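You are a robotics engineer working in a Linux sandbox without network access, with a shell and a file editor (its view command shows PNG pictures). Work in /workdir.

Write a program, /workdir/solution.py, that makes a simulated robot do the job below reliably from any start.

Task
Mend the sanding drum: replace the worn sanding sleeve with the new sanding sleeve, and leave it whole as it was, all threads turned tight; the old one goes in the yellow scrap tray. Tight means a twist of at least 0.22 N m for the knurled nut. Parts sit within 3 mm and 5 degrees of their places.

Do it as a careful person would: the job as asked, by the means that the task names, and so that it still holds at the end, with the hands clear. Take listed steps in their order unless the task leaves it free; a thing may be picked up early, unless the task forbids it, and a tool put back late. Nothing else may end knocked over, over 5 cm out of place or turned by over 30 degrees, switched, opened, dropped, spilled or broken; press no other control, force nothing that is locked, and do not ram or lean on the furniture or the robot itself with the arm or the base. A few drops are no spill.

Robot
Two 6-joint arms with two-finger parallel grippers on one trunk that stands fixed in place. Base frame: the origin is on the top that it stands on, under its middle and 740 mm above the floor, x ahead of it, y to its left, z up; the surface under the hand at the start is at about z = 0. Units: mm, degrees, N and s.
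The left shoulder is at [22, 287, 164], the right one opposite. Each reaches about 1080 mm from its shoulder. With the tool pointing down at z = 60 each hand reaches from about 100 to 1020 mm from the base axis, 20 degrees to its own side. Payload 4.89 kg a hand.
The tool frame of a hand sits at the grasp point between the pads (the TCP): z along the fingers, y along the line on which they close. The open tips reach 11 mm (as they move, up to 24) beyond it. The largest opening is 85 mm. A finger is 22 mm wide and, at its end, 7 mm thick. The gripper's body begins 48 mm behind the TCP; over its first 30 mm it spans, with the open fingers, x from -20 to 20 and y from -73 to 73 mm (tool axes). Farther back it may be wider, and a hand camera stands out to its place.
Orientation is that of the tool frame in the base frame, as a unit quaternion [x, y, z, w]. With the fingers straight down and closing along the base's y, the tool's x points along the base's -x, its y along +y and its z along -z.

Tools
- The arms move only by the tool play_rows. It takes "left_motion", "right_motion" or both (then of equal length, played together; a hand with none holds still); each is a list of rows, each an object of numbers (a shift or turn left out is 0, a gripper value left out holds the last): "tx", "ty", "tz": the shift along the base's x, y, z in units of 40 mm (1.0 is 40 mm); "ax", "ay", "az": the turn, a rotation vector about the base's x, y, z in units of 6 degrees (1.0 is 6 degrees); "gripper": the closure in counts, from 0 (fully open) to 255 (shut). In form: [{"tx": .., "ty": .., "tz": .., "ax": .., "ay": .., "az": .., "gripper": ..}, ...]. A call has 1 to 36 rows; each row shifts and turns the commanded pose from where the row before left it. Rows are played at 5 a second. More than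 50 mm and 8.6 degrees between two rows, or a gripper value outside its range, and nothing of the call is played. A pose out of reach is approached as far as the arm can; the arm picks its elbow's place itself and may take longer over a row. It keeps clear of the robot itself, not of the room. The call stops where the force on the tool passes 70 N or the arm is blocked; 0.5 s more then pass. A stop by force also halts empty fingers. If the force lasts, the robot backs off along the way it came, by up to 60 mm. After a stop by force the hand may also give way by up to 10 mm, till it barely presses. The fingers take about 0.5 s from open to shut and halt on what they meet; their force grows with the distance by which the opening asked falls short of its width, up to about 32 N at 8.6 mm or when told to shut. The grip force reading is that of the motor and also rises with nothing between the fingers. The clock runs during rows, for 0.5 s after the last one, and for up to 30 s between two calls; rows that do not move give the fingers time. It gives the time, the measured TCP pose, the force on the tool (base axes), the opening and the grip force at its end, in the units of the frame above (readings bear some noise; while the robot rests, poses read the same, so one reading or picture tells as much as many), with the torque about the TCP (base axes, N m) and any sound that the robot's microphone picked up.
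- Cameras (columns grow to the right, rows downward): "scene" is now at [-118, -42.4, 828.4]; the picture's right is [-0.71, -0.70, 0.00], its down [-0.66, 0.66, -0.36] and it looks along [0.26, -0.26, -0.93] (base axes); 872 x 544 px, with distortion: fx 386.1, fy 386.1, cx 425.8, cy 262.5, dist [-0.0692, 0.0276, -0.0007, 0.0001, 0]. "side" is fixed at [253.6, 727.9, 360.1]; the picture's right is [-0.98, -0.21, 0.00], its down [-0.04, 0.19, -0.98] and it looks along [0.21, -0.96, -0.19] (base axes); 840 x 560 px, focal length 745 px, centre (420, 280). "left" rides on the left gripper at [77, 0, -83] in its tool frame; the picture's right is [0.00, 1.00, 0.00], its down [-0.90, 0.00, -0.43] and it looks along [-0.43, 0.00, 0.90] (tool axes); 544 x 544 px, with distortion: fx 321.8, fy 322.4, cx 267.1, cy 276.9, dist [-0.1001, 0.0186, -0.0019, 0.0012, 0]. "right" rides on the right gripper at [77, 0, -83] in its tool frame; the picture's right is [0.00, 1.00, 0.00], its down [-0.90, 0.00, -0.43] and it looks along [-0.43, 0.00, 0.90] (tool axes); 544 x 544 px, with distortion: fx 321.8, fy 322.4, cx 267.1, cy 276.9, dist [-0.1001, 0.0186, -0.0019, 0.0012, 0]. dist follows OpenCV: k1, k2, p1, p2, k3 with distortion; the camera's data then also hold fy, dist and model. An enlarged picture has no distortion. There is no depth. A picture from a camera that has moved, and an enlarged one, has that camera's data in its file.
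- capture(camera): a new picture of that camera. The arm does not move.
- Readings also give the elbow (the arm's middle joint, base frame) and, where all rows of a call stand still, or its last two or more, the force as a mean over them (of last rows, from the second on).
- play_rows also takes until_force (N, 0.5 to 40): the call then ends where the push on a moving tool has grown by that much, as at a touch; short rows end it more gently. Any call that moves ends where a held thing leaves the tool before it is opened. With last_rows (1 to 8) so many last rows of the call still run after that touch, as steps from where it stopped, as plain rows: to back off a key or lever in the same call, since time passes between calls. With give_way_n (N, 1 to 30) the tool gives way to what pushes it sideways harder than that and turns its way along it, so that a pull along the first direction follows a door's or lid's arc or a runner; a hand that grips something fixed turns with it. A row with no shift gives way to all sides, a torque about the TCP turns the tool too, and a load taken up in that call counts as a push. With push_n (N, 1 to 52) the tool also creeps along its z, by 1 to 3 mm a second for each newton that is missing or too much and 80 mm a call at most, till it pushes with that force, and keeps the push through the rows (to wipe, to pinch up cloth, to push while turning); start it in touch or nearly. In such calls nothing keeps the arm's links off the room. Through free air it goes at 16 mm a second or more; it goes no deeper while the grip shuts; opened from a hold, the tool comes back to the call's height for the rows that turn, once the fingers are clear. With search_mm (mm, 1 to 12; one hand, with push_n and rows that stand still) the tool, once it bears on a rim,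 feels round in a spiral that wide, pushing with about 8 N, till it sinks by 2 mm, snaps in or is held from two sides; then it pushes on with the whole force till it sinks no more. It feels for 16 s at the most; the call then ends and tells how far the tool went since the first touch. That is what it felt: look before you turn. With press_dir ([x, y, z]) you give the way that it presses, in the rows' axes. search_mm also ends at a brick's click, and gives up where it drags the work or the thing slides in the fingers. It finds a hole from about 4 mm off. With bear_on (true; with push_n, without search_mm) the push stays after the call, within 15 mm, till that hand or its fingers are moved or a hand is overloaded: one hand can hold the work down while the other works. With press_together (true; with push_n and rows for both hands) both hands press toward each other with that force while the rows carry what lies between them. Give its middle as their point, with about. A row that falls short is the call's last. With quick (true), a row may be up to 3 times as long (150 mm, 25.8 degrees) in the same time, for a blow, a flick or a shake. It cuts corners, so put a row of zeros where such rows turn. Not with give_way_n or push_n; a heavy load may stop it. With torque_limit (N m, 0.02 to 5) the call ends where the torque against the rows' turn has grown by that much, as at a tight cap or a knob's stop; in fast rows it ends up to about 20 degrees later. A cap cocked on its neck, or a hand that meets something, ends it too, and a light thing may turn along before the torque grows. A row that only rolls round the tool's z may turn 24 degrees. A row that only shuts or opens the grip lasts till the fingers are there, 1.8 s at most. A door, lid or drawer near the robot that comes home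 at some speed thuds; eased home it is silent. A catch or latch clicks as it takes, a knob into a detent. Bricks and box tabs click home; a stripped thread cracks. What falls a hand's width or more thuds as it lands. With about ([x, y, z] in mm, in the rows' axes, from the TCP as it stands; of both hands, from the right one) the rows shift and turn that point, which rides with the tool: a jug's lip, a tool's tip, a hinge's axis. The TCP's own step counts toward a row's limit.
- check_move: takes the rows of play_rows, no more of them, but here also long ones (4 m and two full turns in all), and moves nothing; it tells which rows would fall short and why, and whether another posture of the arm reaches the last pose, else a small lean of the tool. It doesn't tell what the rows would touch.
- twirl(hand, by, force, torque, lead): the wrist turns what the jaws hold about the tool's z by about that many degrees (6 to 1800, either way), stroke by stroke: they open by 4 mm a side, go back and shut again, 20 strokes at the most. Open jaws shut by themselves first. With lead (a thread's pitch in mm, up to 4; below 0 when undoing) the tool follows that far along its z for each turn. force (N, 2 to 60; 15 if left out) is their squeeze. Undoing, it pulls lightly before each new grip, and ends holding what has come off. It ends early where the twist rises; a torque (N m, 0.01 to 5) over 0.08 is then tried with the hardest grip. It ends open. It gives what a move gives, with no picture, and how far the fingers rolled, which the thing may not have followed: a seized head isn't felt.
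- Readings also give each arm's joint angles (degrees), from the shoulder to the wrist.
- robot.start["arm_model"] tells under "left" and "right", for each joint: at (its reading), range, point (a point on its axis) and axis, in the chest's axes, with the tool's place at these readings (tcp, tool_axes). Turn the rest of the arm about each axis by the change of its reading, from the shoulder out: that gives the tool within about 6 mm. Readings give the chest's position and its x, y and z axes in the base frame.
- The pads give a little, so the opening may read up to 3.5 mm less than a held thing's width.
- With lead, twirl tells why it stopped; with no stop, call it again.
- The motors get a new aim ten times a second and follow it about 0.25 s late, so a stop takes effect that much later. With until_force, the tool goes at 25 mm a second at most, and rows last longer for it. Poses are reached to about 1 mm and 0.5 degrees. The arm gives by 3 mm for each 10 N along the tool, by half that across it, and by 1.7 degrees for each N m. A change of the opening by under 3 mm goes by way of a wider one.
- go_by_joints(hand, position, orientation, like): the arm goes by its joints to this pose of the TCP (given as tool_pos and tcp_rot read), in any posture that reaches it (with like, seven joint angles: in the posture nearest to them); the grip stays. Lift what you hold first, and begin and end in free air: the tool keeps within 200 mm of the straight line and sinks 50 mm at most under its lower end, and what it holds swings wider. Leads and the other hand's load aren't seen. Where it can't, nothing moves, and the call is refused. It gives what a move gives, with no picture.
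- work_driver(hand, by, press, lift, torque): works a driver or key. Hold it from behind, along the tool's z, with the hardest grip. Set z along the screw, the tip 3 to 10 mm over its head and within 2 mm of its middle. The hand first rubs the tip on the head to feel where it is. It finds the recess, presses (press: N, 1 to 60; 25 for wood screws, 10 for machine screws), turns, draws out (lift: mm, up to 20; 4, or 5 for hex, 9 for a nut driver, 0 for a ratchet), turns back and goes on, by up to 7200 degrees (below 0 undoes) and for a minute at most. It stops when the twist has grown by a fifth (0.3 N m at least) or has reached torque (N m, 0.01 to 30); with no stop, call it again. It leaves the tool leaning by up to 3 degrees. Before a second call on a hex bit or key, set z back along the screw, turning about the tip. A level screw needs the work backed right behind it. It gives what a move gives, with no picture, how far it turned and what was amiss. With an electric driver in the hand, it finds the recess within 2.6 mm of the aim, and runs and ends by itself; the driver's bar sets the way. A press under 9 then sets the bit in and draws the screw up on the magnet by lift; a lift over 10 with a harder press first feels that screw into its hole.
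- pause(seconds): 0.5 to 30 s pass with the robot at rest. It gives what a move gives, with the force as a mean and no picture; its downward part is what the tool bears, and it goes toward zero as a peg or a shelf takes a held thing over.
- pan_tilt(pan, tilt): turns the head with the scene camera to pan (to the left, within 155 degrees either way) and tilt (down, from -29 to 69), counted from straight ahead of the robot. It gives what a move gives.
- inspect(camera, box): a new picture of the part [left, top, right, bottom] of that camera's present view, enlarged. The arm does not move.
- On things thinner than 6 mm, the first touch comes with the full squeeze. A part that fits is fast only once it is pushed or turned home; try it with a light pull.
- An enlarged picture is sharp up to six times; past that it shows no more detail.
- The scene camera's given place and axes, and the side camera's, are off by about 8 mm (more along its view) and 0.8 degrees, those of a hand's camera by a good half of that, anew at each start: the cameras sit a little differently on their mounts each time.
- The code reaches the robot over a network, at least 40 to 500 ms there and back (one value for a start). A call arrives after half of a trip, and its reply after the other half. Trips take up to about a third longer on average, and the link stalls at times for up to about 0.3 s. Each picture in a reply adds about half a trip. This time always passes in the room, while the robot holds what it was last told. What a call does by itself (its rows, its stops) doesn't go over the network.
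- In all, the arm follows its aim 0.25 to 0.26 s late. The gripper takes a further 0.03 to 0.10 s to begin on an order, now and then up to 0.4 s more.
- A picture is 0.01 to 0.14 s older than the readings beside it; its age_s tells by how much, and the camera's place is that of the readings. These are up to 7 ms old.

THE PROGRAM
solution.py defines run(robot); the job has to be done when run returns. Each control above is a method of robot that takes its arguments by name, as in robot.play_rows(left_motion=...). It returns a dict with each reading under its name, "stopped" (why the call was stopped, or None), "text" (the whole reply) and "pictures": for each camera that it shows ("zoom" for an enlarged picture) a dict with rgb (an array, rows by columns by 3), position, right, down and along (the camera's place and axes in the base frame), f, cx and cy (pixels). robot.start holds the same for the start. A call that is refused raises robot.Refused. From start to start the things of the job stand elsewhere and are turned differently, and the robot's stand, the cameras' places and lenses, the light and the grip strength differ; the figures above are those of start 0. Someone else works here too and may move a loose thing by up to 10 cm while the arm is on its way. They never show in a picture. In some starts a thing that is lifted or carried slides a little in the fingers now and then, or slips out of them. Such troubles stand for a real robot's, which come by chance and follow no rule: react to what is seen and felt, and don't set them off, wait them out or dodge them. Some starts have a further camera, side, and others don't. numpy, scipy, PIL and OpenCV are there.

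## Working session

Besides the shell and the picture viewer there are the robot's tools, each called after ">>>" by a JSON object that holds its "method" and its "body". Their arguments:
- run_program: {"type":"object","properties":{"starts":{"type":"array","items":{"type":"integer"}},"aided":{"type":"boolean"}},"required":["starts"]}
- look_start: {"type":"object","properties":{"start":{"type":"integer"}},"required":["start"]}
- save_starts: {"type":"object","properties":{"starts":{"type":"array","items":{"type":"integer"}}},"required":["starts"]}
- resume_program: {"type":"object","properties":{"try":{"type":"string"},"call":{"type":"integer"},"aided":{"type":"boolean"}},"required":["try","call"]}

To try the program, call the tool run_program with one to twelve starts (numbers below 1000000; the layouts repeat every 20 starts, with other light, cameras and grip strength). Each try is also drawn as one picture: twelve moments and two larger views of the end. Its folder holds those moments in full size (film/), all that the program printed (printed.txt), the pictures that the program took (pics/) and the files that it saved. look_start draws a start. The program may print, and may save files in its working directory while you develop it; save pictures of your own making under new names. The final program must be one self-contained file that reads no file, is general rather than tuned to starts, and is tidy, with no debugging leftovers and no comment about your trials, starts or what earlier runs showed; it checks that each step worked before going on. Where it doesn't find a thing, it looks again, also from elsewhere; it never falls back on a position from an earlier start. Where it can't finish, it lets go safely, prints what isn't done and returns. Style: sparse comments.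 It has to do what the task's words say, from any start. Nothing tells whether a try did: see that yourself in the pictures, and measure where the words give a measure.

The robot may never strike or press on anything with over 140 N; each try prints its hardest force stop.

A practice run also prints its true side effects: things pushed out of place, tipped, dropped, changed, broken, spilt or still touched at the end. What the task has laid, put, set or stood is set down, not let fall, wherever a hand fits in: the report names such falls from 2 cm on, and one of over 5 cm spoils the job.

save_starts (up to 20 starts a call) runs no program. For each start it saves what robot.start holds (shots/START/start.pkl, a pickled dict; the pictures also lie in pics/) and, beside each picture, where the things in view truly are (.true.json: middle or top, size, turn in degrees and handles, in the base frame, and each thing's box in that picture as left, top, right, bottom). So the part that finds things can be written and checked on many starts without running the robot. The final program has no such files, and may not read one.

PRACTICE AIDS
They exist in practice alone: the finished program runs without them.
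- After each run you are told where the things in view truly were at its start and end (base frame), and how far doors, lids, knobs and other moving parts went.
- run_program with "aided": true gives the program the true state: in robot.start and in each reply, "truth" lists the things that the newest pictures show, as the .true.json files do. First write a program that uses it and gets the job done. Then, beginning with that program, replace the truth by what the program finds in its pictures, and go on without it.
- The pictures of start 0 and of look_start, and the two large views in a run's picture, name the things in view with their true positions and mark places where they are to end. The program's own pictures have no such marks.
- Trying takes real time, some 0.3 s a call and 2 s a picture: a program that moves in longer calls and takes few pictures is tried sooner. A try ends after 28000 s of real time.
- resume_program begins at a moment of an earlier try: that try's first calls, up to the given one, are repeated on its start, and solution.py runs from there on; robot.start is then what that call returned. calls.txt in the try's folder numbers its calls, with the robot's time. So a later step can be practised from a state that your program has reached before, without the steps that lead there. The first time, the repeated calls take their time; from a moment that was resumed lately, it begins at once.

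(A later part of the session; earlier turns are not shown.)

```bash
cd /workdir && ls -la . src runs && cat src/head.py src/vis.py src/scene.py
```

```text
.:
total 64
drwxr-xr-x  8 agent agent 4096 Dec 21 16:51 .
drwxr-xr-x 22 root  root  4096 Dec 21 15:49 ..
-rw-r--r--  1 agent agent 2674 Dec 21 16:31 devlib.py
-rw-r--r--  1 agent agent  591 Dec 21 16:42 exp.py
-rw-r--r--  1 agent agent  678 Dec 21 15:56 mont.py
drwxr-xr-x  2 agent agent 4096 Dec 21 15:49 pics
drwxr-xr-x 23 agent agent 4096 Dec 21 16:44 runs
drwxr-xr-x 22 agent agent 4096 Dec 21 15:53 shots
-rw-r--r--  1 agent agent 3265 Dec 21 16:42 solution.py
drwxr-xr-x  2 agent agent 4096 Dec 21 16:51 src
drwxr-xr-x  3 agent agent 4096 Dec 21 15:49 start0
-rw-r--r--  1 agent agent 1339 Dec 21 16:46 t_cal.py
-rw-r--r--  1 agent agent 1035 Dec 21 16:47 t_off.py
-rw-r--r--  1 agent agent 1255 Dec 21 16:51 t_over.py
-rw-r--r--  1 agent agent 1594 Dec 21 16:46 t_prof.py
drwxr-xr-x  2 agent agent 4096 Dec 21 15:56 v

runs:
total 92
drwxr-xr-x 23 agent agent 4096 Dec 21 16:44 .
drwxr-xr-x  8 agent agent 4096 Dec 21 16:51 ..
drwxr-xr-x  4 agent agent 4096 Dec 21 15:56 002_start2
drwxr-xr-x  4 agent agent 4096 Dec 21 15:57 003_start2
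drwxr-xr-x  4 agent agent 4096 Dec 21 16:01 004_start2
drwxr-xr-x  4 agent agent 4096 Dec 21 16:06 005_start2
drwxr-xr-x  3 agent agent 4096 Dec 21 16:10 006_start2
drwxr-xr-x  4 agent agent 4096 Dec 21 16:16 007_start2
drwxr-xr-x  4 agent agent 4096 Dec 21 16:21 008_start2
drwxr-xr-x  4 agent agent 4096 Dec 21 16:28 009_start2
drwxr-xr-x  4 agent agent 4096 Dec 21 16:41 010_start2
drwxr-xr-x  4 agent agent 4096 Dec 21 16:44 011_start0
drwxr-xr-x  4 agent agent 4096 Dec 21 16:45 011_start1
drwxr-xr-x  4 agent agent 4096 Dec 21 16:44 011_start16
drwxr-xr-x  4 agent agent 4096 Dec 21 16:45 011_start17
drwxr-xr-x  4 agent agent 4096 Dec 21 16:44 011_start18
drwxr-xr-x  4 agent agent 4096 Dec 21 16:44 011_start19
drwxr-xr-x  4 agent agent 4096 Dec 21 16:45 011_start3
drwxr-xr-x  4 agent agent 4096 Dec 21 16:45 011_start4
drwxr-xr-x  4 agent agent 4096 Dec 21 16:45 011_start6
drwxr-xr-x  4 agent agent 4096 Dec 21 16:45 011_start7
drwxr-xr-x  4 agent agent 4096 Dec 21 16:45 011_start8
drwxr-xr-x  4 agent agent 4096 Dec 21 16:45 011_start9

src:
total 28
drwxr-xr-x 2 agent agent 4096 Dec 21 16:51 .
drwxr-xr-x 8 agent agent 4096 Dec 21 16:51 ..
-rw-r--r-- 1 agent agent 1316 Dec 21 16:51 head.py
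-rw-r--r-- 1 agent agent 5050 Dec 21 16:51 scene.py
-rw-r--r-- 1 agent agent 4602 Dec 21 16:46 vis.py
"""Replace the worn sleeve of the sanding drum, with the right hand and its camera."""
from collections import namedtuple

import cv2
import numpy as np
from scipy.optimize import least_squares
from scipy.spatial.transform import Rotation as Rot

DOWN = Rot.from_quat([0, 1, 0, 0])

# seat: height of the underside on the drum; hold: height of the TCP over the underside;
# rings: round edges seen from above, as (radius, depth below the top, weight)
Part = namedtuple("Part", "name radius height seat hold rings")
SLEEVE_RINGS = ((27.4, 0.0, 1.0), (25.6, 0.0, 1.0))
NUT = Part("knurled nut", 17.0, 18.0, 113.0, 27.0, ((16.5, 0.3, 1.0), (5.4, 0.0, 0.7)))
DISC = Part("guide disc", 27.0, 12.0, 101.0, 22.5, ((26.6, 0.3, 1.0), (5.8, 0.3, 0.5)))
PLATE = Part("pressure plate", 26.5, 9.0, 92.0, 21.8, ((26.1, 0.3, 1.0), (5.8, 0.3, 0.5)))
WORN = Part("worn sleeve", 27.5, 49.0, 42.0, 48.0, SLEEVE_RINGS)
NEW = Part("new sleeve", 27.5, 49.0, 42.0, 48.0, SLEEVE_RINGS)
SLEEVES = (WORN, NEW)

STACK_RINGS = NUT.rings + ((26.6, 18.3, 1.0),)
STACK_TOP = NUT.seat + NUT.height
SPINDLE_TOP = 129.0
RUBBER_TOP = 92.0
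TRAY_FLOOR = 4.0
PITCH = 1.5
TIGHT = 0.4
STROKE = 330.0
LEAFLET_LEAN = np.radians(22)


class Trouble(Exception):
    """A step did not work."""


class Slipped(Trouble):
    """The part has left the fingers."""
class View:
    """One picture, with the camera's mounting error taken out."""

    def __init__(self, pic, mount=np.zeros(6)):
        self.pic = pic
        self.rgb = np.ascontiguousarray(pic["rgb"])
        axes = np.array([pic["right"], pic["down"], pic["along"]], float).T
        self.origin = np.array(pic["position"], float) + axes @ mount[:3]
        self.axes = axes @ Rot.from_rotvec(np.radians(mount[3:])).as_matrix()
        self.focal = np.array([pic["f"], pic.get("fy", pic["f"])], float)
        self.middle = np.array([pic["cx"], pic["cy"]], float)
        self.dist = np.array(pic.get("dist", np.zeros(5)), float)

    def project(self, points):
        c = (np.asarray(points, float) - self.origin) @ self.axes
        depth = np.maximum(c[..., 2], 1e-3)
        x, y = c[..., 0] / depth, c[..., 1] / depth
        r2 = np.minimum(x * x + y * y, 2.0)
        k1, k2, p1, p2, k3 = self.dist
        gain = 1 + r2 * (k1 + r2 * (k2 + r2 * k3))
        u = x * gain + 2 * p1 * x * y + p2 * (r2 + 2 * x * x)
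        v = y * gain + 2 * p2 * x * y + p1 * (r2 + 2 * y * y)
        return np.stack([u, v], -1) * self.focal + self.middle

    def on_plane(self, pixels, z):
        """Where the rays through these pixels meet the level plane z."""
        k = np.array([[self.focal[0], 0, self.middle[0]], [0, self.focal[1], self.middle[1]], [0, 0, 1]])
        flat = cv2.undistortPoints(np.asarray(pixels, float).reshape(-1, 1, 2), k, self.dist)[:, 0]
        rays = np.c_[flat, np.ones(len(flat))] @ self.axes.T
        return self.origin[:2] + rays[:, :2] * ((z - self.origin[2]) / rays[:, 2:])

    def sample(self, points):
        uv = self.project(points).astype(np.float32)
        uv = np.clip(uv, -10, 10000).reshape((-1, 1, 2) if uv.ndim == 2 else uv.shape)
        height, width = self.rgb.shape[:2]
        seen = (uv[..., 0] > 1) & (uv[..., 0] < width - 2) & (uv[..., 1] > 1) & (uv[..., 1] < height - 2)
        colour = cv2.remap(self.rgb.astype(np.float32), uv, None, cv2.INTER_LINEAR, borderMode=cv2.BORDER_REPLICATE)
        return colour.reshape(*points.shape[:-1], 3), seen.reshape(points.shape[:-1])

    def pixel_size(self, point):
        return float((np.asarray(point) - self.origin) @ self.axes[:, 2] / self.focal[0])


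def level_grid(centre, z, half, step):
    ticks = np.arange(-int(half / step), int(half / step) + 1) * step
    x, y = np.meshgrid(centre[0] + ticks, centre[1] + ticks, indexing="ij")
    return np.stack([x, y, np.full_like(x, z)], -1)


def circle(centre, z, radius, count=72):
    a = np.linspace(0, 2 * np.pi, count, endpoint=False)
    return np.c_[centre[0] + radius * np.cos(a), centre[1] + radius * np.sin(a), np.full(count, z)]


def ring_scores(view, rings, z, centre, reach, step):
    """For each place near the centre: how well edges there follow the rings (radius, depth below z, weight)."""
    total = 0
    for radius, depth, weight in rings:
        margin = int(radius / step) + 4
        grid = level_grid(centre, z - depth, (int(reach / step) + margin + 0.5) * step, step)
        colour, seen = view.sample(grid)
        colour = cv2.GaussianBlur(np.log(colour + 25), (0, 0), 0.9)
        gx = cv2.Sobel(colour, cv2.CV_32F, 0, 1, scale=1 / 8)
        gy = cv2.Sobel(colour, cv2.CV_32F, 1, 0, scale=1 / 8)
        power = (gx * gx + gy * gy).mean(2)
        damp = seen / (power + 0.012 ** 2) * np.sqrt(power / (cv2.dilate(power, np.ones((5, 5))) + 1e-9))
        x, y = np.mgrid[-margin:margin + 1, -margin:margin + 1]
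        band = np.exp(-0.5 * ((np.hypot(x, y) - radius / step) / 0.7) ** 2)
        angle = 2 * np.arctan2(y, x)
        score = cv2.filter2D((gx * gx - gy * gy).mean(2) * damp, -1, band * np.cos(angle) / band.sum())
        score += cv2.filter2D(2 * (gx * gy).mean(2) * damp, -1, band * np.sin(angle) / band.sum())
        total = total + weight * score[margin:-margin, margin:-margin]
    return total / sum(ring[2] for ring in rings), grid[margin:-margin, margin:-margin, :2]


def ring_peaks(view, rings, z, centre, reach, step=None, count=1):
    step = step or max(view.pixel_size([*centre, z]), 0.25, reach / 200)
    score, grid = ring_scores(view, rings, z, centre, reach, step)
    peaks = np.argwhere((score == cv2.dilate(score, np.ones((9, 9))))[1:-1, 1:-1]) + 1
    found = []
    for i, j in sorted(peaks, key=lambda p: -score[p[0], p[1]])[:count]:
        lines = (score[i - 1:i + 2, j], score[i, j - 1:j + 2])
        shift = [0.5 * (c - a) / max(2 * b - a - c, 1e-9) for a, b, c in lines]
        found.append((grid[i, j] + step * np.array(shift), float(score[i, j])))
    return found
def hue_sat_val(colour, grey):
    """Colours judged against the grey of the bench, whose value becomes 1."""
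    scaled = (np.asarray(colour, np.float32) / grey).astype(np.float32)
    hsv = cv2.cvtColor(scaled.reshape(-1, 1, 3), cv2.COLOR_RGB2HSV).reshape(scaled.shape)
    return hsv[..., 0], hsv[..., 1], hsv[..., 2]


def blobs(view, mask, z):
    """Outlines of the mask's patches on the level z, the largest first."""
    mask = cv2.morphologyEx(mask.astype(np.uint8), cv2.MORPH_OPEN, np.ones((3, 3)))
    found = []
    for contour in cv2.findContours(mask, cv2.RETR_EXTERNAL, cv2.CHAIN_APPROX_NONE)[0]:
        if len(contour) > 20:
            pixels = contour[:, 0]
            outline = view.on_plane(pixels, z).astype(np.float32)
            whole = pixels.min() > 1 and (pixels.max(0) < np.array(mask.shape[::-1]) - 2).all()
            if np.abs(outline).max() < 900:
                found.append((cv2.contourArea(outline), outline, whole))
    return sorted(found, key=lambda blob: -blob[0])


def box_of(outline):
    """Middle, half sides (the longer first) and the direction of the longer one."""
    centre, sides, angle = cv2.minAreaRect(outline)
    if sides[0] < sides[1]:
        sides, angle = sides[::-1], angle + 90
    return np.array(centre), np.array(sides) / 2, (angle + 90) % 180 - 90


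def find_tray(view, grey):
    hue, sat, val = hue_sat_val(view.rgb, grey)
    for area, outline, whole in blobs(view, (hue > 36) & (hue < 62) & (sat > 0.55) & (val > 0.3), 22):
        centre, half, angle = box_of(outline)
        if whole and area > 6000 and 55 < half[0] < 90 and 42 < half[1] < 72:
            return Block(centre, half, angle, 0, 30)
    return None


def find_leaflet(view):
    """The foot of the leaflet is a long straight step from the bench up to white."""
    step, best = 3.0, (0, None)
    grid = level_grid((0, 0), 0, 480, step)
    for angle in np.arange(-24, 24.1, 1.5):
        points = Rot.from_euler("z", angle, degrees=True).apply(grid[80:-80].reshape(-1, 3)) + [480, 0, 0]
        points = points.reshape(-1, grid.shape[1], 3)
        colour, seen = view.sample(points)
        white = np.log(np.maximum(colour.min(2), 0.6 * np.median(view.rgb)))
        rise = np.clip(white[2:] - white[:-2], 0, 0.4) * (seen[2:] & seen[:-2])
        score = cv2.blur(rise, (int(400 / step), 1), borderType=cv2.BORDER_CONSTANT)
        i, j = np.unravel_index(score.argmax(), score.shape)
        if score[i, j] > best[0]:
            j = int(np.flatnonzero(score[i] > 0.95 * score[i, j]).mean())
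            best = (score[i].max(), Leaflet(points[i + 1, j, :2], angle))
    return best[1] if best[0] > 0.16 else None


def find_bases(view, grey):
    hue, sat, val = hue_sat_val(view.rgb, grey)
    found = blobs(view, (hue > 195) & (hue < 240) & (sat > 0.27) & (val > 0.2), 8)
    boxes = [box_of(outline) for area, outline, _ in found if area > 2500]
    return [Block(centre, half, angle, 0, 10) for centre, half, angle in boxes if 40 < half[0] < 75]


def looks_like(view, grey, part, xy, top):
    """Whether the colours of a round thing suit the part."""
    if part in SLEEVES:
        hue, sat, _ = hue_sat_val(view.sample(circle(xy, top, 26.5))[0], grey)
        rim = np.mean(((hue < 50) | (hue > 345)) & (sat > 0.15))
        wall = np.vstack([circle(xy, top - depth, 27.5) for depth in (12, 25, 38)])
        facing = wall[((view.origin - wall)[:, :2] * (wall[:, :2] - xy)).sum(1) > 27.5 * 25]
        if len(facing) < 12:
            return rim > 0.6
        hue, sat, _ = hue_sat_val(view.sample(facing)[0], grey)
        red = np.mean(((hue < 20) | (hue > 340)) & (sat > 0.45))
        return rim > 0.6 and (red > 0.3) == (part is NEW)
    face = np.vstack([circle(xy, top, part.radius * share) for share in (0.55, 0.8)])
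    hue, sat, val = (np.median(c) for c in hue_sat_val(view.sample(face)[0], grey))
    brass = 30 < hue < 70 and sat > 0.3
    return brass if part is NUT else not brass and val > 0.4


class Block(namedtuple("Block", "centre half angle rounding top")):
    """An upright box or cylinder on the bench."""

    def gap(self, points):
        turn = Rot.from_euler("z", self.angle, degrees=True).as_matrix()[:2, :2]
        q = np.abs((points[..., :2] - self.centre) @ turn) - self.half
        side = np.linalg.norm(np.maximum(q, 0), axis=-1) + np.minimum(q.max(-1), 0) - self.rounding
        over = points[..., 2] - self.top
        return np.hypot(np.maximum(side, 0), np.maximum(over, 0)) + np.minimum(np.maximum(side, over), 0)


class Leaflet(namedtuple("Leaflet", "foot angle")):
    """A board that leans away from the robot."""

    def gap(self, points):
        turn = Rot.from_euler("z", self.angle, degrees=True).as_matrix()[:2, :2]
        q = (points[..., :2] - self.foot) @ turn
        front = points[..., 2] * np.sin(LEAFLET_LEAN) - q[..., 0] * np.cos(LEAFLET_LEAN)
        return np.maximum(np.maximum(front, np.abs(q[..., 1]) - 235), points[..., 2] - 275)


def post(xy, radius, top):
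    return Block(np.array(xy, float), np.zeros(2), 0, radius, top)
```

```bash
cd /workdir && cat devlib.py exp.py t_prof.py t_over.py mont.py; nproc
```

```text
import numpy as np, pickle
from scipy.spatial.transform import Rotation as Rot
DOWN = Rot.from_quat([0,1,0,0])
def brief(r,side='right'):
    skip=('left_','right_','chest','t:','head','right joints','left joints')
    extra=[l for l in r['text'].split('\n') if not l.startswith(skip)]
    R=Rot.from_quat(r[side+'_tcp_rot']); e=np.round((R*DOWN.inv()).as_euler('xyz',degrees=True),1)
    f=lambda v:' '.join(map(str,v))
    return f"t={r['t']} p={f(r[side+'_tool_pos'])} e={f(e)} F={f(r[side+'_wrist_force'])} M={f(r[side+'_moment'])} w={r[side+'_grip_width']} ff={r[side+'_finger_force']} {(r['stopped'] or '')[:110]} {[e for e in extra if not e.startswith('stopped in')] or ''}"
def row(d=(0,0,0),yaw=0,g=None):
    r=dict(tx=float(d[0])/40,ty=float(d[1])/40,tz=float(d[2])/40,az=float(yaw)/6)
    if g is not None: r['gripper']=int(g)
    return r
class Arm:
    def __init__(s, robot, side):
        s.r, s.side, s.last = robot, side, robot.start
        s.sync()
    def sync(s):
        s.cmd=s.pos; j=s.last[s.side+'_joint angles']; s.yaw=j[0]-j[6] if s.side=='right' else j[6]-j[0]
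    @property
    def pos(s): return np.array(s.last[s.side+'_tool_pos'], float)
    @property
    def F(s): return np.array(s.last[s.side+'_wrist_force'], float)
    def call(s,name,**k):
        s.last=getattr(s.r,name)(**k); print(name[:5],{a:b for a,b in k.items() if 'motion' not in a} or '','err',np.round(s.pos-s.cmd,1),brief(s.last,s.side)); return s.last
    def rows(s, rows, **k):
        for r in rows:
            s.cmd=s.cmd+40*np.array([r['tx'],r['ty'],r['tz']]); s.yaw+=6*r['az']
        r=s.call('play_rows',**{s.side+'_motion': rows}, **k)
        if r['stopped'] or 'push_n' in k or 'give_way_n' in k: s.sync()
        return r
    def move(s, p, yaw=None, step=40, grip=None, still=2, **k):
        d = np.array(p,float)-s.cmd
        w = 0 if yaw is None else yaw-s.yaw
        roll=np.linalg.norm(d)<1e-6
        n = max(1,int(np.ceil(max(np.linalg.norm(d)/step, abs(w)/(23.9 if roll else 8.5)))))
        return s.rows([row(d/n,w/n,grip)]*n+[row()]*still, **k)
    def grip(s,g,still=0): return s.rows([row(g=g)]+[row()]*still)
def tr(r,name):
    for t in r.get('truth',[]):
        if t['name']==name: return {k:t[k] for k in ('name','centre','yaw','tilt','size')}
def look(robot,name=None,zoom=None):
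    q=robot.capture(camera='right')
    if name: print('   TRUTH',tr(q,name))
    if zoom: robot.inspect(camera='right',box=zoom)
    return q
def settle(R,p,tol=0.3):
    for i in range(3):
        e=np.array(p,float)-R.pos
        if np.linalg.norm(e)<tol: break
        R.rows([row(e),row()])
def ok(r):
    if r['stopped']: raise SystemExit('stopped')
def run(robot):
    L,R=Arm(robot,'left'),Arm(robot,'right')
    out=[]
    L.move([450,420,400],still=0)
    R.move([310,-70,400]); q=robot.capture(camera='right'); out.append(('over',q))
    T={t['name']:t for t in robot.start['truth']+q['truth']}
    c=np.array(T['knurled nut']['centre'][:2])+[2,-3]
    R.move([*c,290]); out.append(('high',robot.inspect(camera='right',box=[187,90,347,250])))
    R.move([*c,185])
    for yaw in (120,0,-120):
        R.move(R.cmd,yaw); out.append((yaw,robot.inspect(camera='right',box=[177,170,357,350])))
    pickle.dump((T,out),open('cal.pkl','wb'))
import pickle,glob,sys
from PIL import Image
exec(open('src/head.py').read()+open('src/vis.py').read())
STACK=[(26.6,18.3,1),(16.4,0.3,1),(5.4,0.0,0.7)]
tiles=[]
for s in [0,1,3,4,6,7,8,9,16,17,18,19]:
    T,out=pickle.load(open(f'runs/011_start{s}/cal.pkl','rb'))
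    st=pickle.load(open(f'shots/{s}/start.pkl','rb')); p=st['pictures']['right']
    c=np.array(T['knurled nut']['centre'][:2])
    pics=[list(q['pictures'].values())[0] for k,q in out[1:]]
    mount=np.zeros(6); cen=c+[2,-3.]
    for it in range(3):
        obs=[];sc=[]
        for pic in pics:
            v=View(pic,mount)
            xy,score=ring_peaks(v,STACK,131,cen,14 if it==0 else 3)[0]
            obs.append((pic,v.project([*xy,125]),125)); sc.append(score)
        def res(x):
            r=[(View(pic,x[:6]).on_plane(uv,z)[0]-x[6:])/0.15 for pic,uv,z in obs]
            return np.r_[np.ravel(r),x[:3]/3,x[3:6]/0.4]
        f=least_squares(res,np.r_[mount,cen]); mount,cen=f.x[:6],f.x[6:]
    print(s,'cam off',np.round(p['position']-st['right_tool_pos']),'tilt',round(np.degrees(np.arcsin(p['along'][0])),1),'f',p['f'],'mount',np.round(mount,1),'err',np.round(cen-c,2),'rms',np.round(np.std(f.fun[:-6])*.15,2),np.round(sc,2))
    if s in (0,1,16):
      for pic in pics:
        v=View(pic,mount); im=v.rgb.copy()
        for r,d,w in STACK:
            for u in v.project(circle(cen,131-d,r,40)): cv2.circle(im,tuple(np.int32(u+.5)),1,(255,0,0),-1)
        tiles.append(cv2.resize(im,(400,400),interpolation=cv2.INTER_AREA))
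Image.fromarray(np.vstack([np.hstack(tiles[i:i+4]) for i in (0,4,8)])).save('v/a.png')
import pickle,time
for f in ('head','vis','scene'): exec(open(f'src/{f}.py').read())
np.set_printoptions(suppress=True,precision=1)
for s in [0,1,3,4,6,7,8,9,16,17,18,19]:
    T,out=pickle.load(open(f'runs/011_start{s}/cal.pkl','rb'))
    t0=time.time()
    v=View(out[0][1]['pictures']['right'])
    grey=np.median(v.rgb[:300].reshape(-1,3),0)
    tray=find_tray(v,grey); lf=find_leaflet(v); bases=find_bases(v,grey)
    tl=T['leaflet']; a=np.radians(tl['yaw']+90); foot=np.array(tl['centre'][:2])-96.5*np.array([np.cos(a),np.sin(a)])
    print(s,'tray',tray and (tray.centre-T['yellow scrap tray']['centre'][:2],tray.half,round((tray.angle-T['yellow scrap tray']['yaw']+90)%180-90)),'leaf',lf and (lf.foot-foot,lf.angle-tl['yaw']-90))
    for b in bases:
        xy,sc=ring_peaks(v,STACK_RINGS,131,b.centre,30)[0]
        print('    base',b.centre-T['knurled nut']['centre'][:2],b.half,round(b.angle),'gap',lf.gap(np.r_[b.centre,0]).round(),xy-T['knurled nut']['centre'][:2],round(sc,2),looks_like(v,grey,NUT,xy,131))
    pk=ring_peaks(v,NEW.rings,49,(330,-70),330,1.2,count=4)
    print('    sleeve',[(np.round(xy-T['new sanding sleeve']['centre'][:2]).tolist(),round(sc,2),bool(looks_like(v,grey,NEW,xy,49))) for xy,sc in pk],round(time.time()-t0,1))
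import sys
from PIL import Image, ImageDraw
def mont(files,out,cols=3,size=None):
    ims=[Image.open(f).convert('RGB') for f in files]
    if size: ims=[i.resize((size,int(size*i.height/i.width)),Image.LANCZOS) for i in ims]
    w=max(i.width for i in ims);h=max(i.height for i in ims)
    rows=(len(ims)+cols-1)//cols
    W=Image.new('RGB',(w*min(cols,len(ims)),h*rows))
    for k,(i,f) in enumerate(zip(ims,files)):
        ImageDraw.Draw(i).text((3,3),'/'.join(f.split('/')[-3:]).replace('pics/',''),fill='red')
        W.paste(i,((k%cols)*w,(k//cols)*h))
    W.save(out)
if __name__=='__main__':
    mont(sys.argv[4:],sys.argv[1],int(sys.argv[2]),int(sys.argv[3]) or None)
2
```

```bash
cd /workdir && python3 - <<'E'
import pickle,numpy as np,cv2
from PIL import Image
ims=[]
for s in [0,1,3,4,6,7,8,9,16,17,18,19]:
    T,out=pickle.load(open(f'runs/011_start{s}/cal.pkl','rb'))
    im=out[0][1]['pictures']['right']['rgb'].copy()
    cv2.putText(im,str(s),(5,25),0,0.9,(255,0,0),2)
    ims.append(im[:400])
Image.fromarray(np.vstack([np.hstack(ims[i:i+4]) for i in (0,4,8)])).save('v/a.png')
print(T)
E
ls runs/008_start2/pics runs/009_start2/pics runs/010_start2/pics | grep png | tr '\n' ' '; cat runs/008_start2/calls.txt | cut -c1-150 | tail -30
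```

```text
{'new sanding sleeve': {'name': 'new sanding sleeve', 'centre': [443.0, -18.0, 25.0], 'size': [55.0, 55.0, 49.0], 'yaw': -105.0, 'tilt': 0, 'foot_top_z': [0.0, 49.0]}, 'pressure plate': {'name': 'pressure plate', 'centre': [350.0, 32.0, 97.0], 'size': [53.0, 53.0, 9.0], 'yaw': -90.0, 'tilt': 0, 'foot_top_z': [92.0, 101.0]}, 'guide disc': {'name': 'guide disc', 'centre': [350.0, 32.0, 107.0], 'size': [54.0, 54.0, 12.0], 'yaw': -90.0, 'tilt': 0, 'foot_top_z': [101.0, 113.0]}, 'knurled nut': {'name': 'knurled nut', 'centre': [350.0, 32.0, 122.0], 'size': [34.0, 34.0, 18.0], 'yaw': -90.0, 'tilt': 0, 'foot_top_z': [113.0, 131.0]}, 'worn sanding sleeve': {'name': 'worn sanding sleeve', 'centre': [350.0, 32.0, 67.0], 'size': [55.0, 55.0, 49.0], 'yaw': -90.0, 'tilt': 0, 'foot_top_z': [42.0, 91.0]}, 'drum scrap': {'name': 'drum scrap', 'top': [328.0, -193.0, 4.0], 'size': [134.0, 104.0], 'yaw': -112.0}, 'leaflet': {'name': 'leaflet', 'centre': [605.0, 13.0, 133.0], 'size': [420.0, 193.0, 265.0], 'yaw': -93.0, 'tilt': 0, 'foot_top_z': [0.0, 265.0]}, 'yellow scrap tray': {'name': 'yellow scrap tray', 'centre': [328.0, -193.0, 15.0], 'size': [140.0, 110.0, 30.0], 'yaw': -112.0, 'tilt': 0, 'foot_top_z': [0.0, 30.0]}}
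000_left.png 000_right.png 000_scene.png 000_side.png 023_right.png 024_zoom.png 026_right.png 027_zoom.png 030_right.png 031_zoom.png 036_right.png 037_zoom.png 040_right.png 041_zoom.png 045_right.png 046_zoom.png 054_right.png 055_zoom.png 061_right.png 062_zoom.png 065_right.png 066_zoom.png 070_right.png 071_zoom.png 079_right.png 080_zoom.png 085_right.png 086_zoom.png 090_right.png 091_zoom.png 094_right.png 095_zoom.png 103_right.png 106_right.png 108_right.png 110_right.png 112_right.png 113_zoom.png 114_zoom.png 095_right.png 104_right.png 106_right.png 108_right.png 112_right.png 118_right.png 121_right.png 123_right.png 126_right.png 134_right.png 136_right.png 138_right.png 142_right.png 149_right.png 152_right.png 154_right.png 157_right.png 163_right.png 165_right.png 167_right.png 170_right.png 096_right.png 102_right.png 103_zoom.png 105_right.png 111_right.png 113_right.png 114_zoom.png 116_right.png 117_zoom.png 122_right.png 123_zoom.png 127_right.png 128_zoom.png 135_right.png 143_right.png 151_right.png 158_right.png 163_right.png 164_zoom.png 169_right.png 170_zoom.png 174_right.png 175_zoom.png 197_right.png 198_zoom.png 204_right.png 205_zoom.png 208_right.png 209_zoom.png 231_right.png 232_zoom.png 238_right.png 239_zoom.png 243_right.png 244_zoom.png 249_right.png 255_right.png 261_right.png 263_right.png 268_right.png 270_right.png 272_right.png 275_right.png 278_right.png 65 120.3 s play_rows
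66 122.2 s play_rows
67 124.2 s play_rows
68 124.4 s capture
69 124.7 s inspect
70 125.8 s play_rows
71 127.3 s play_rows
72 127.5 s capture
73 127.8 s inspect
74 129.2 s play_rows
75 131.1 s play_rows
76 131.2 s capture
77 131.5 s inspect
78 134.1 s play_rows
79 135.2 s play_rows
80 136.3 s play_rows
81 137.4 s play_rows
82 138.8 s play_rows
83 140.5 s play_rows
84 140.7 s capture
85 142.5 s play_rows
86 142.7 s capture
87 144.7 s play_rows
88 144.9 s capture
89 146.6 s play_rows
90 146.8 s capture
91 149.0 s play_rows
92 149.2 s capture
93 149.4 s inspect
94 149.7 s inspect
```

View /workdir/v/a.png

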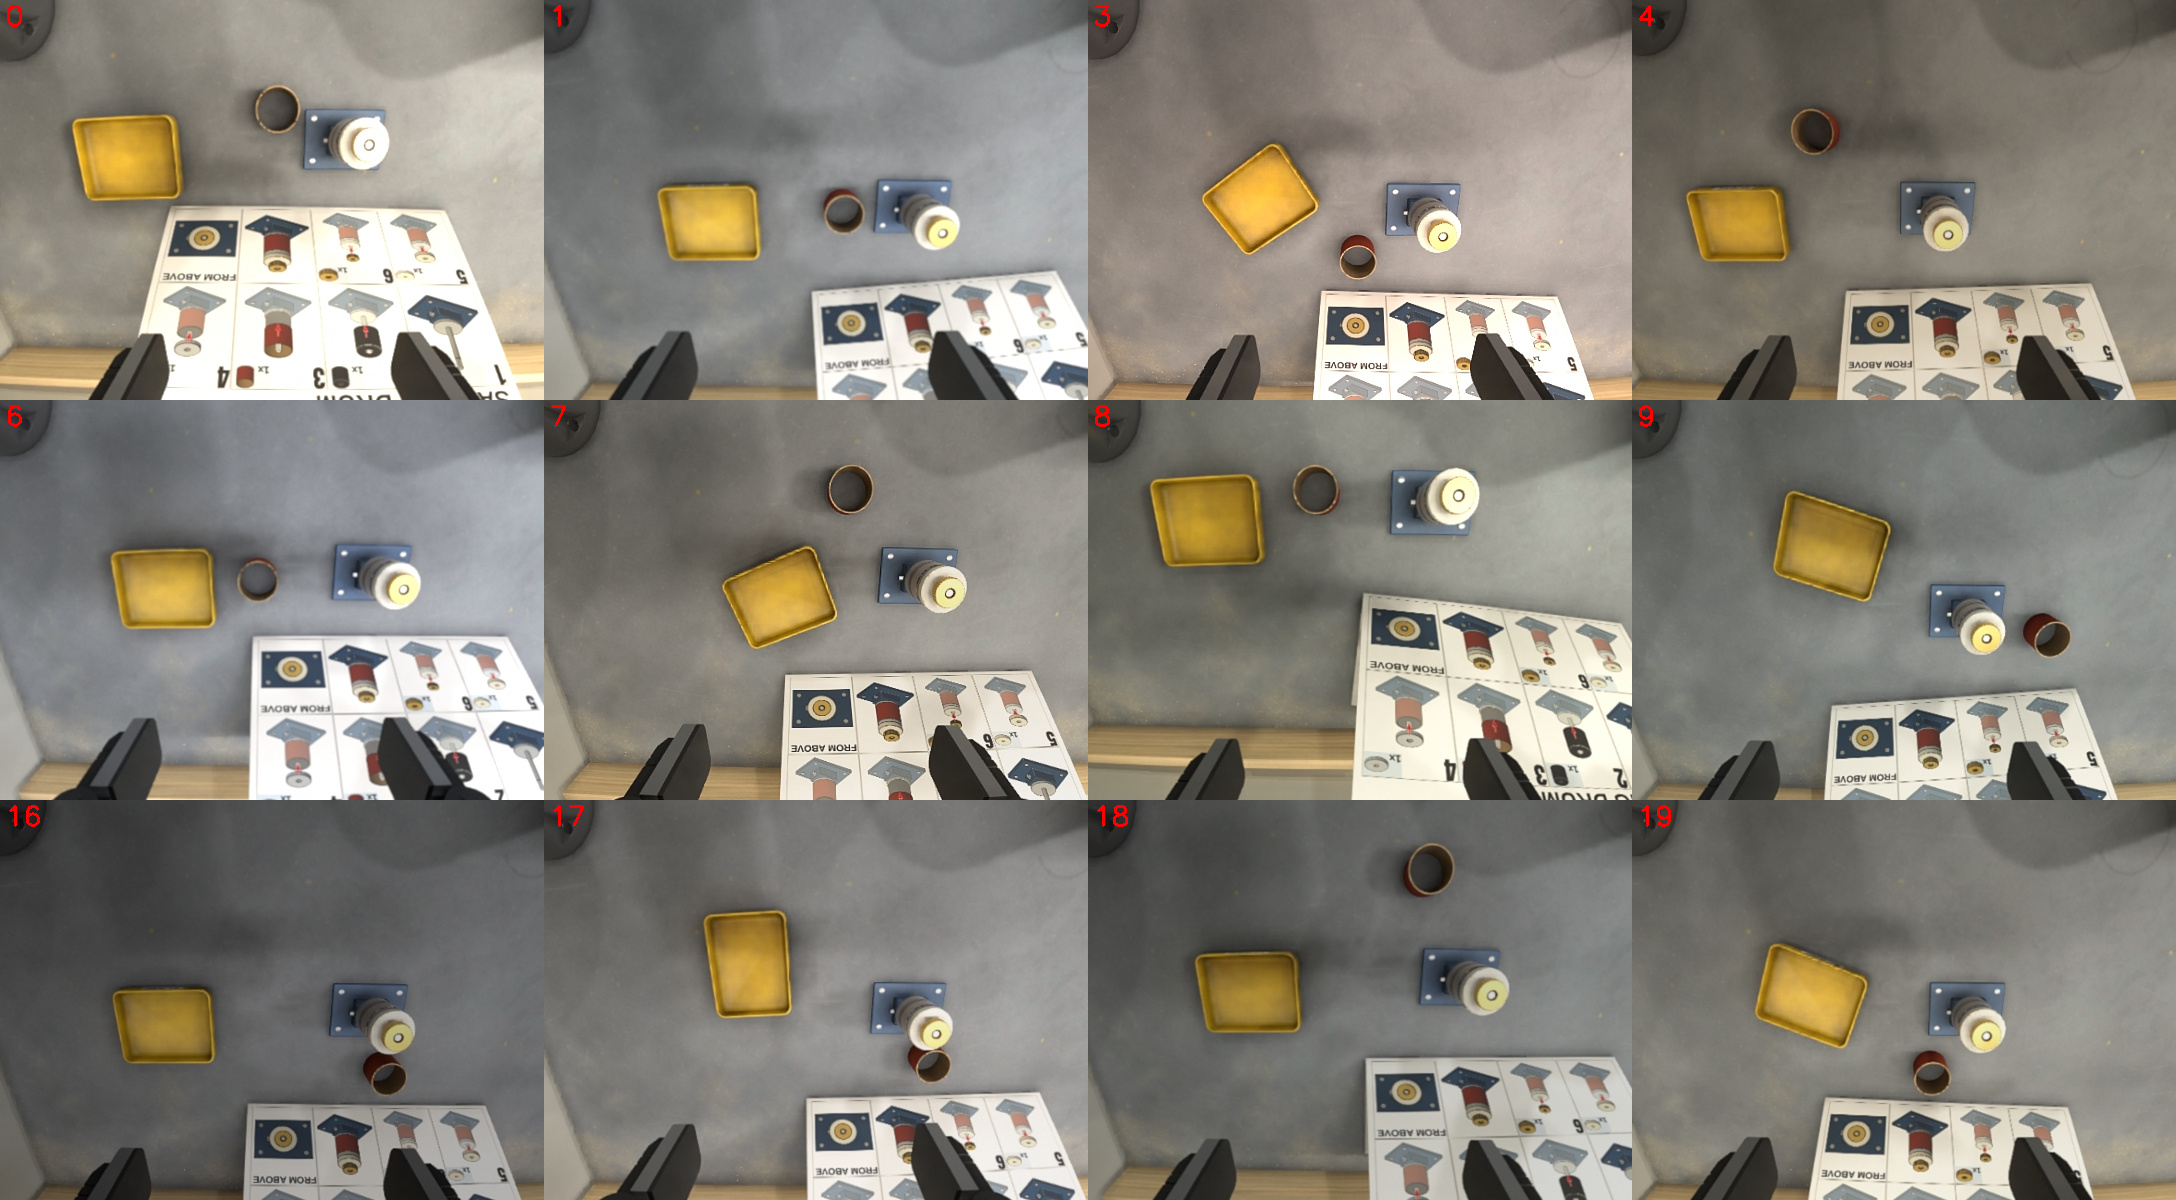

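```bash
cd /workdir && python3 mont.py v/a.png 6 360 $(ls runs/008_start2/pics/*_right.png | tail -n +2) && python3 mont.py v/b.png 6 360 $(ls runs/010_start2/pics/*_right.png)
```

```text
(no output)
```

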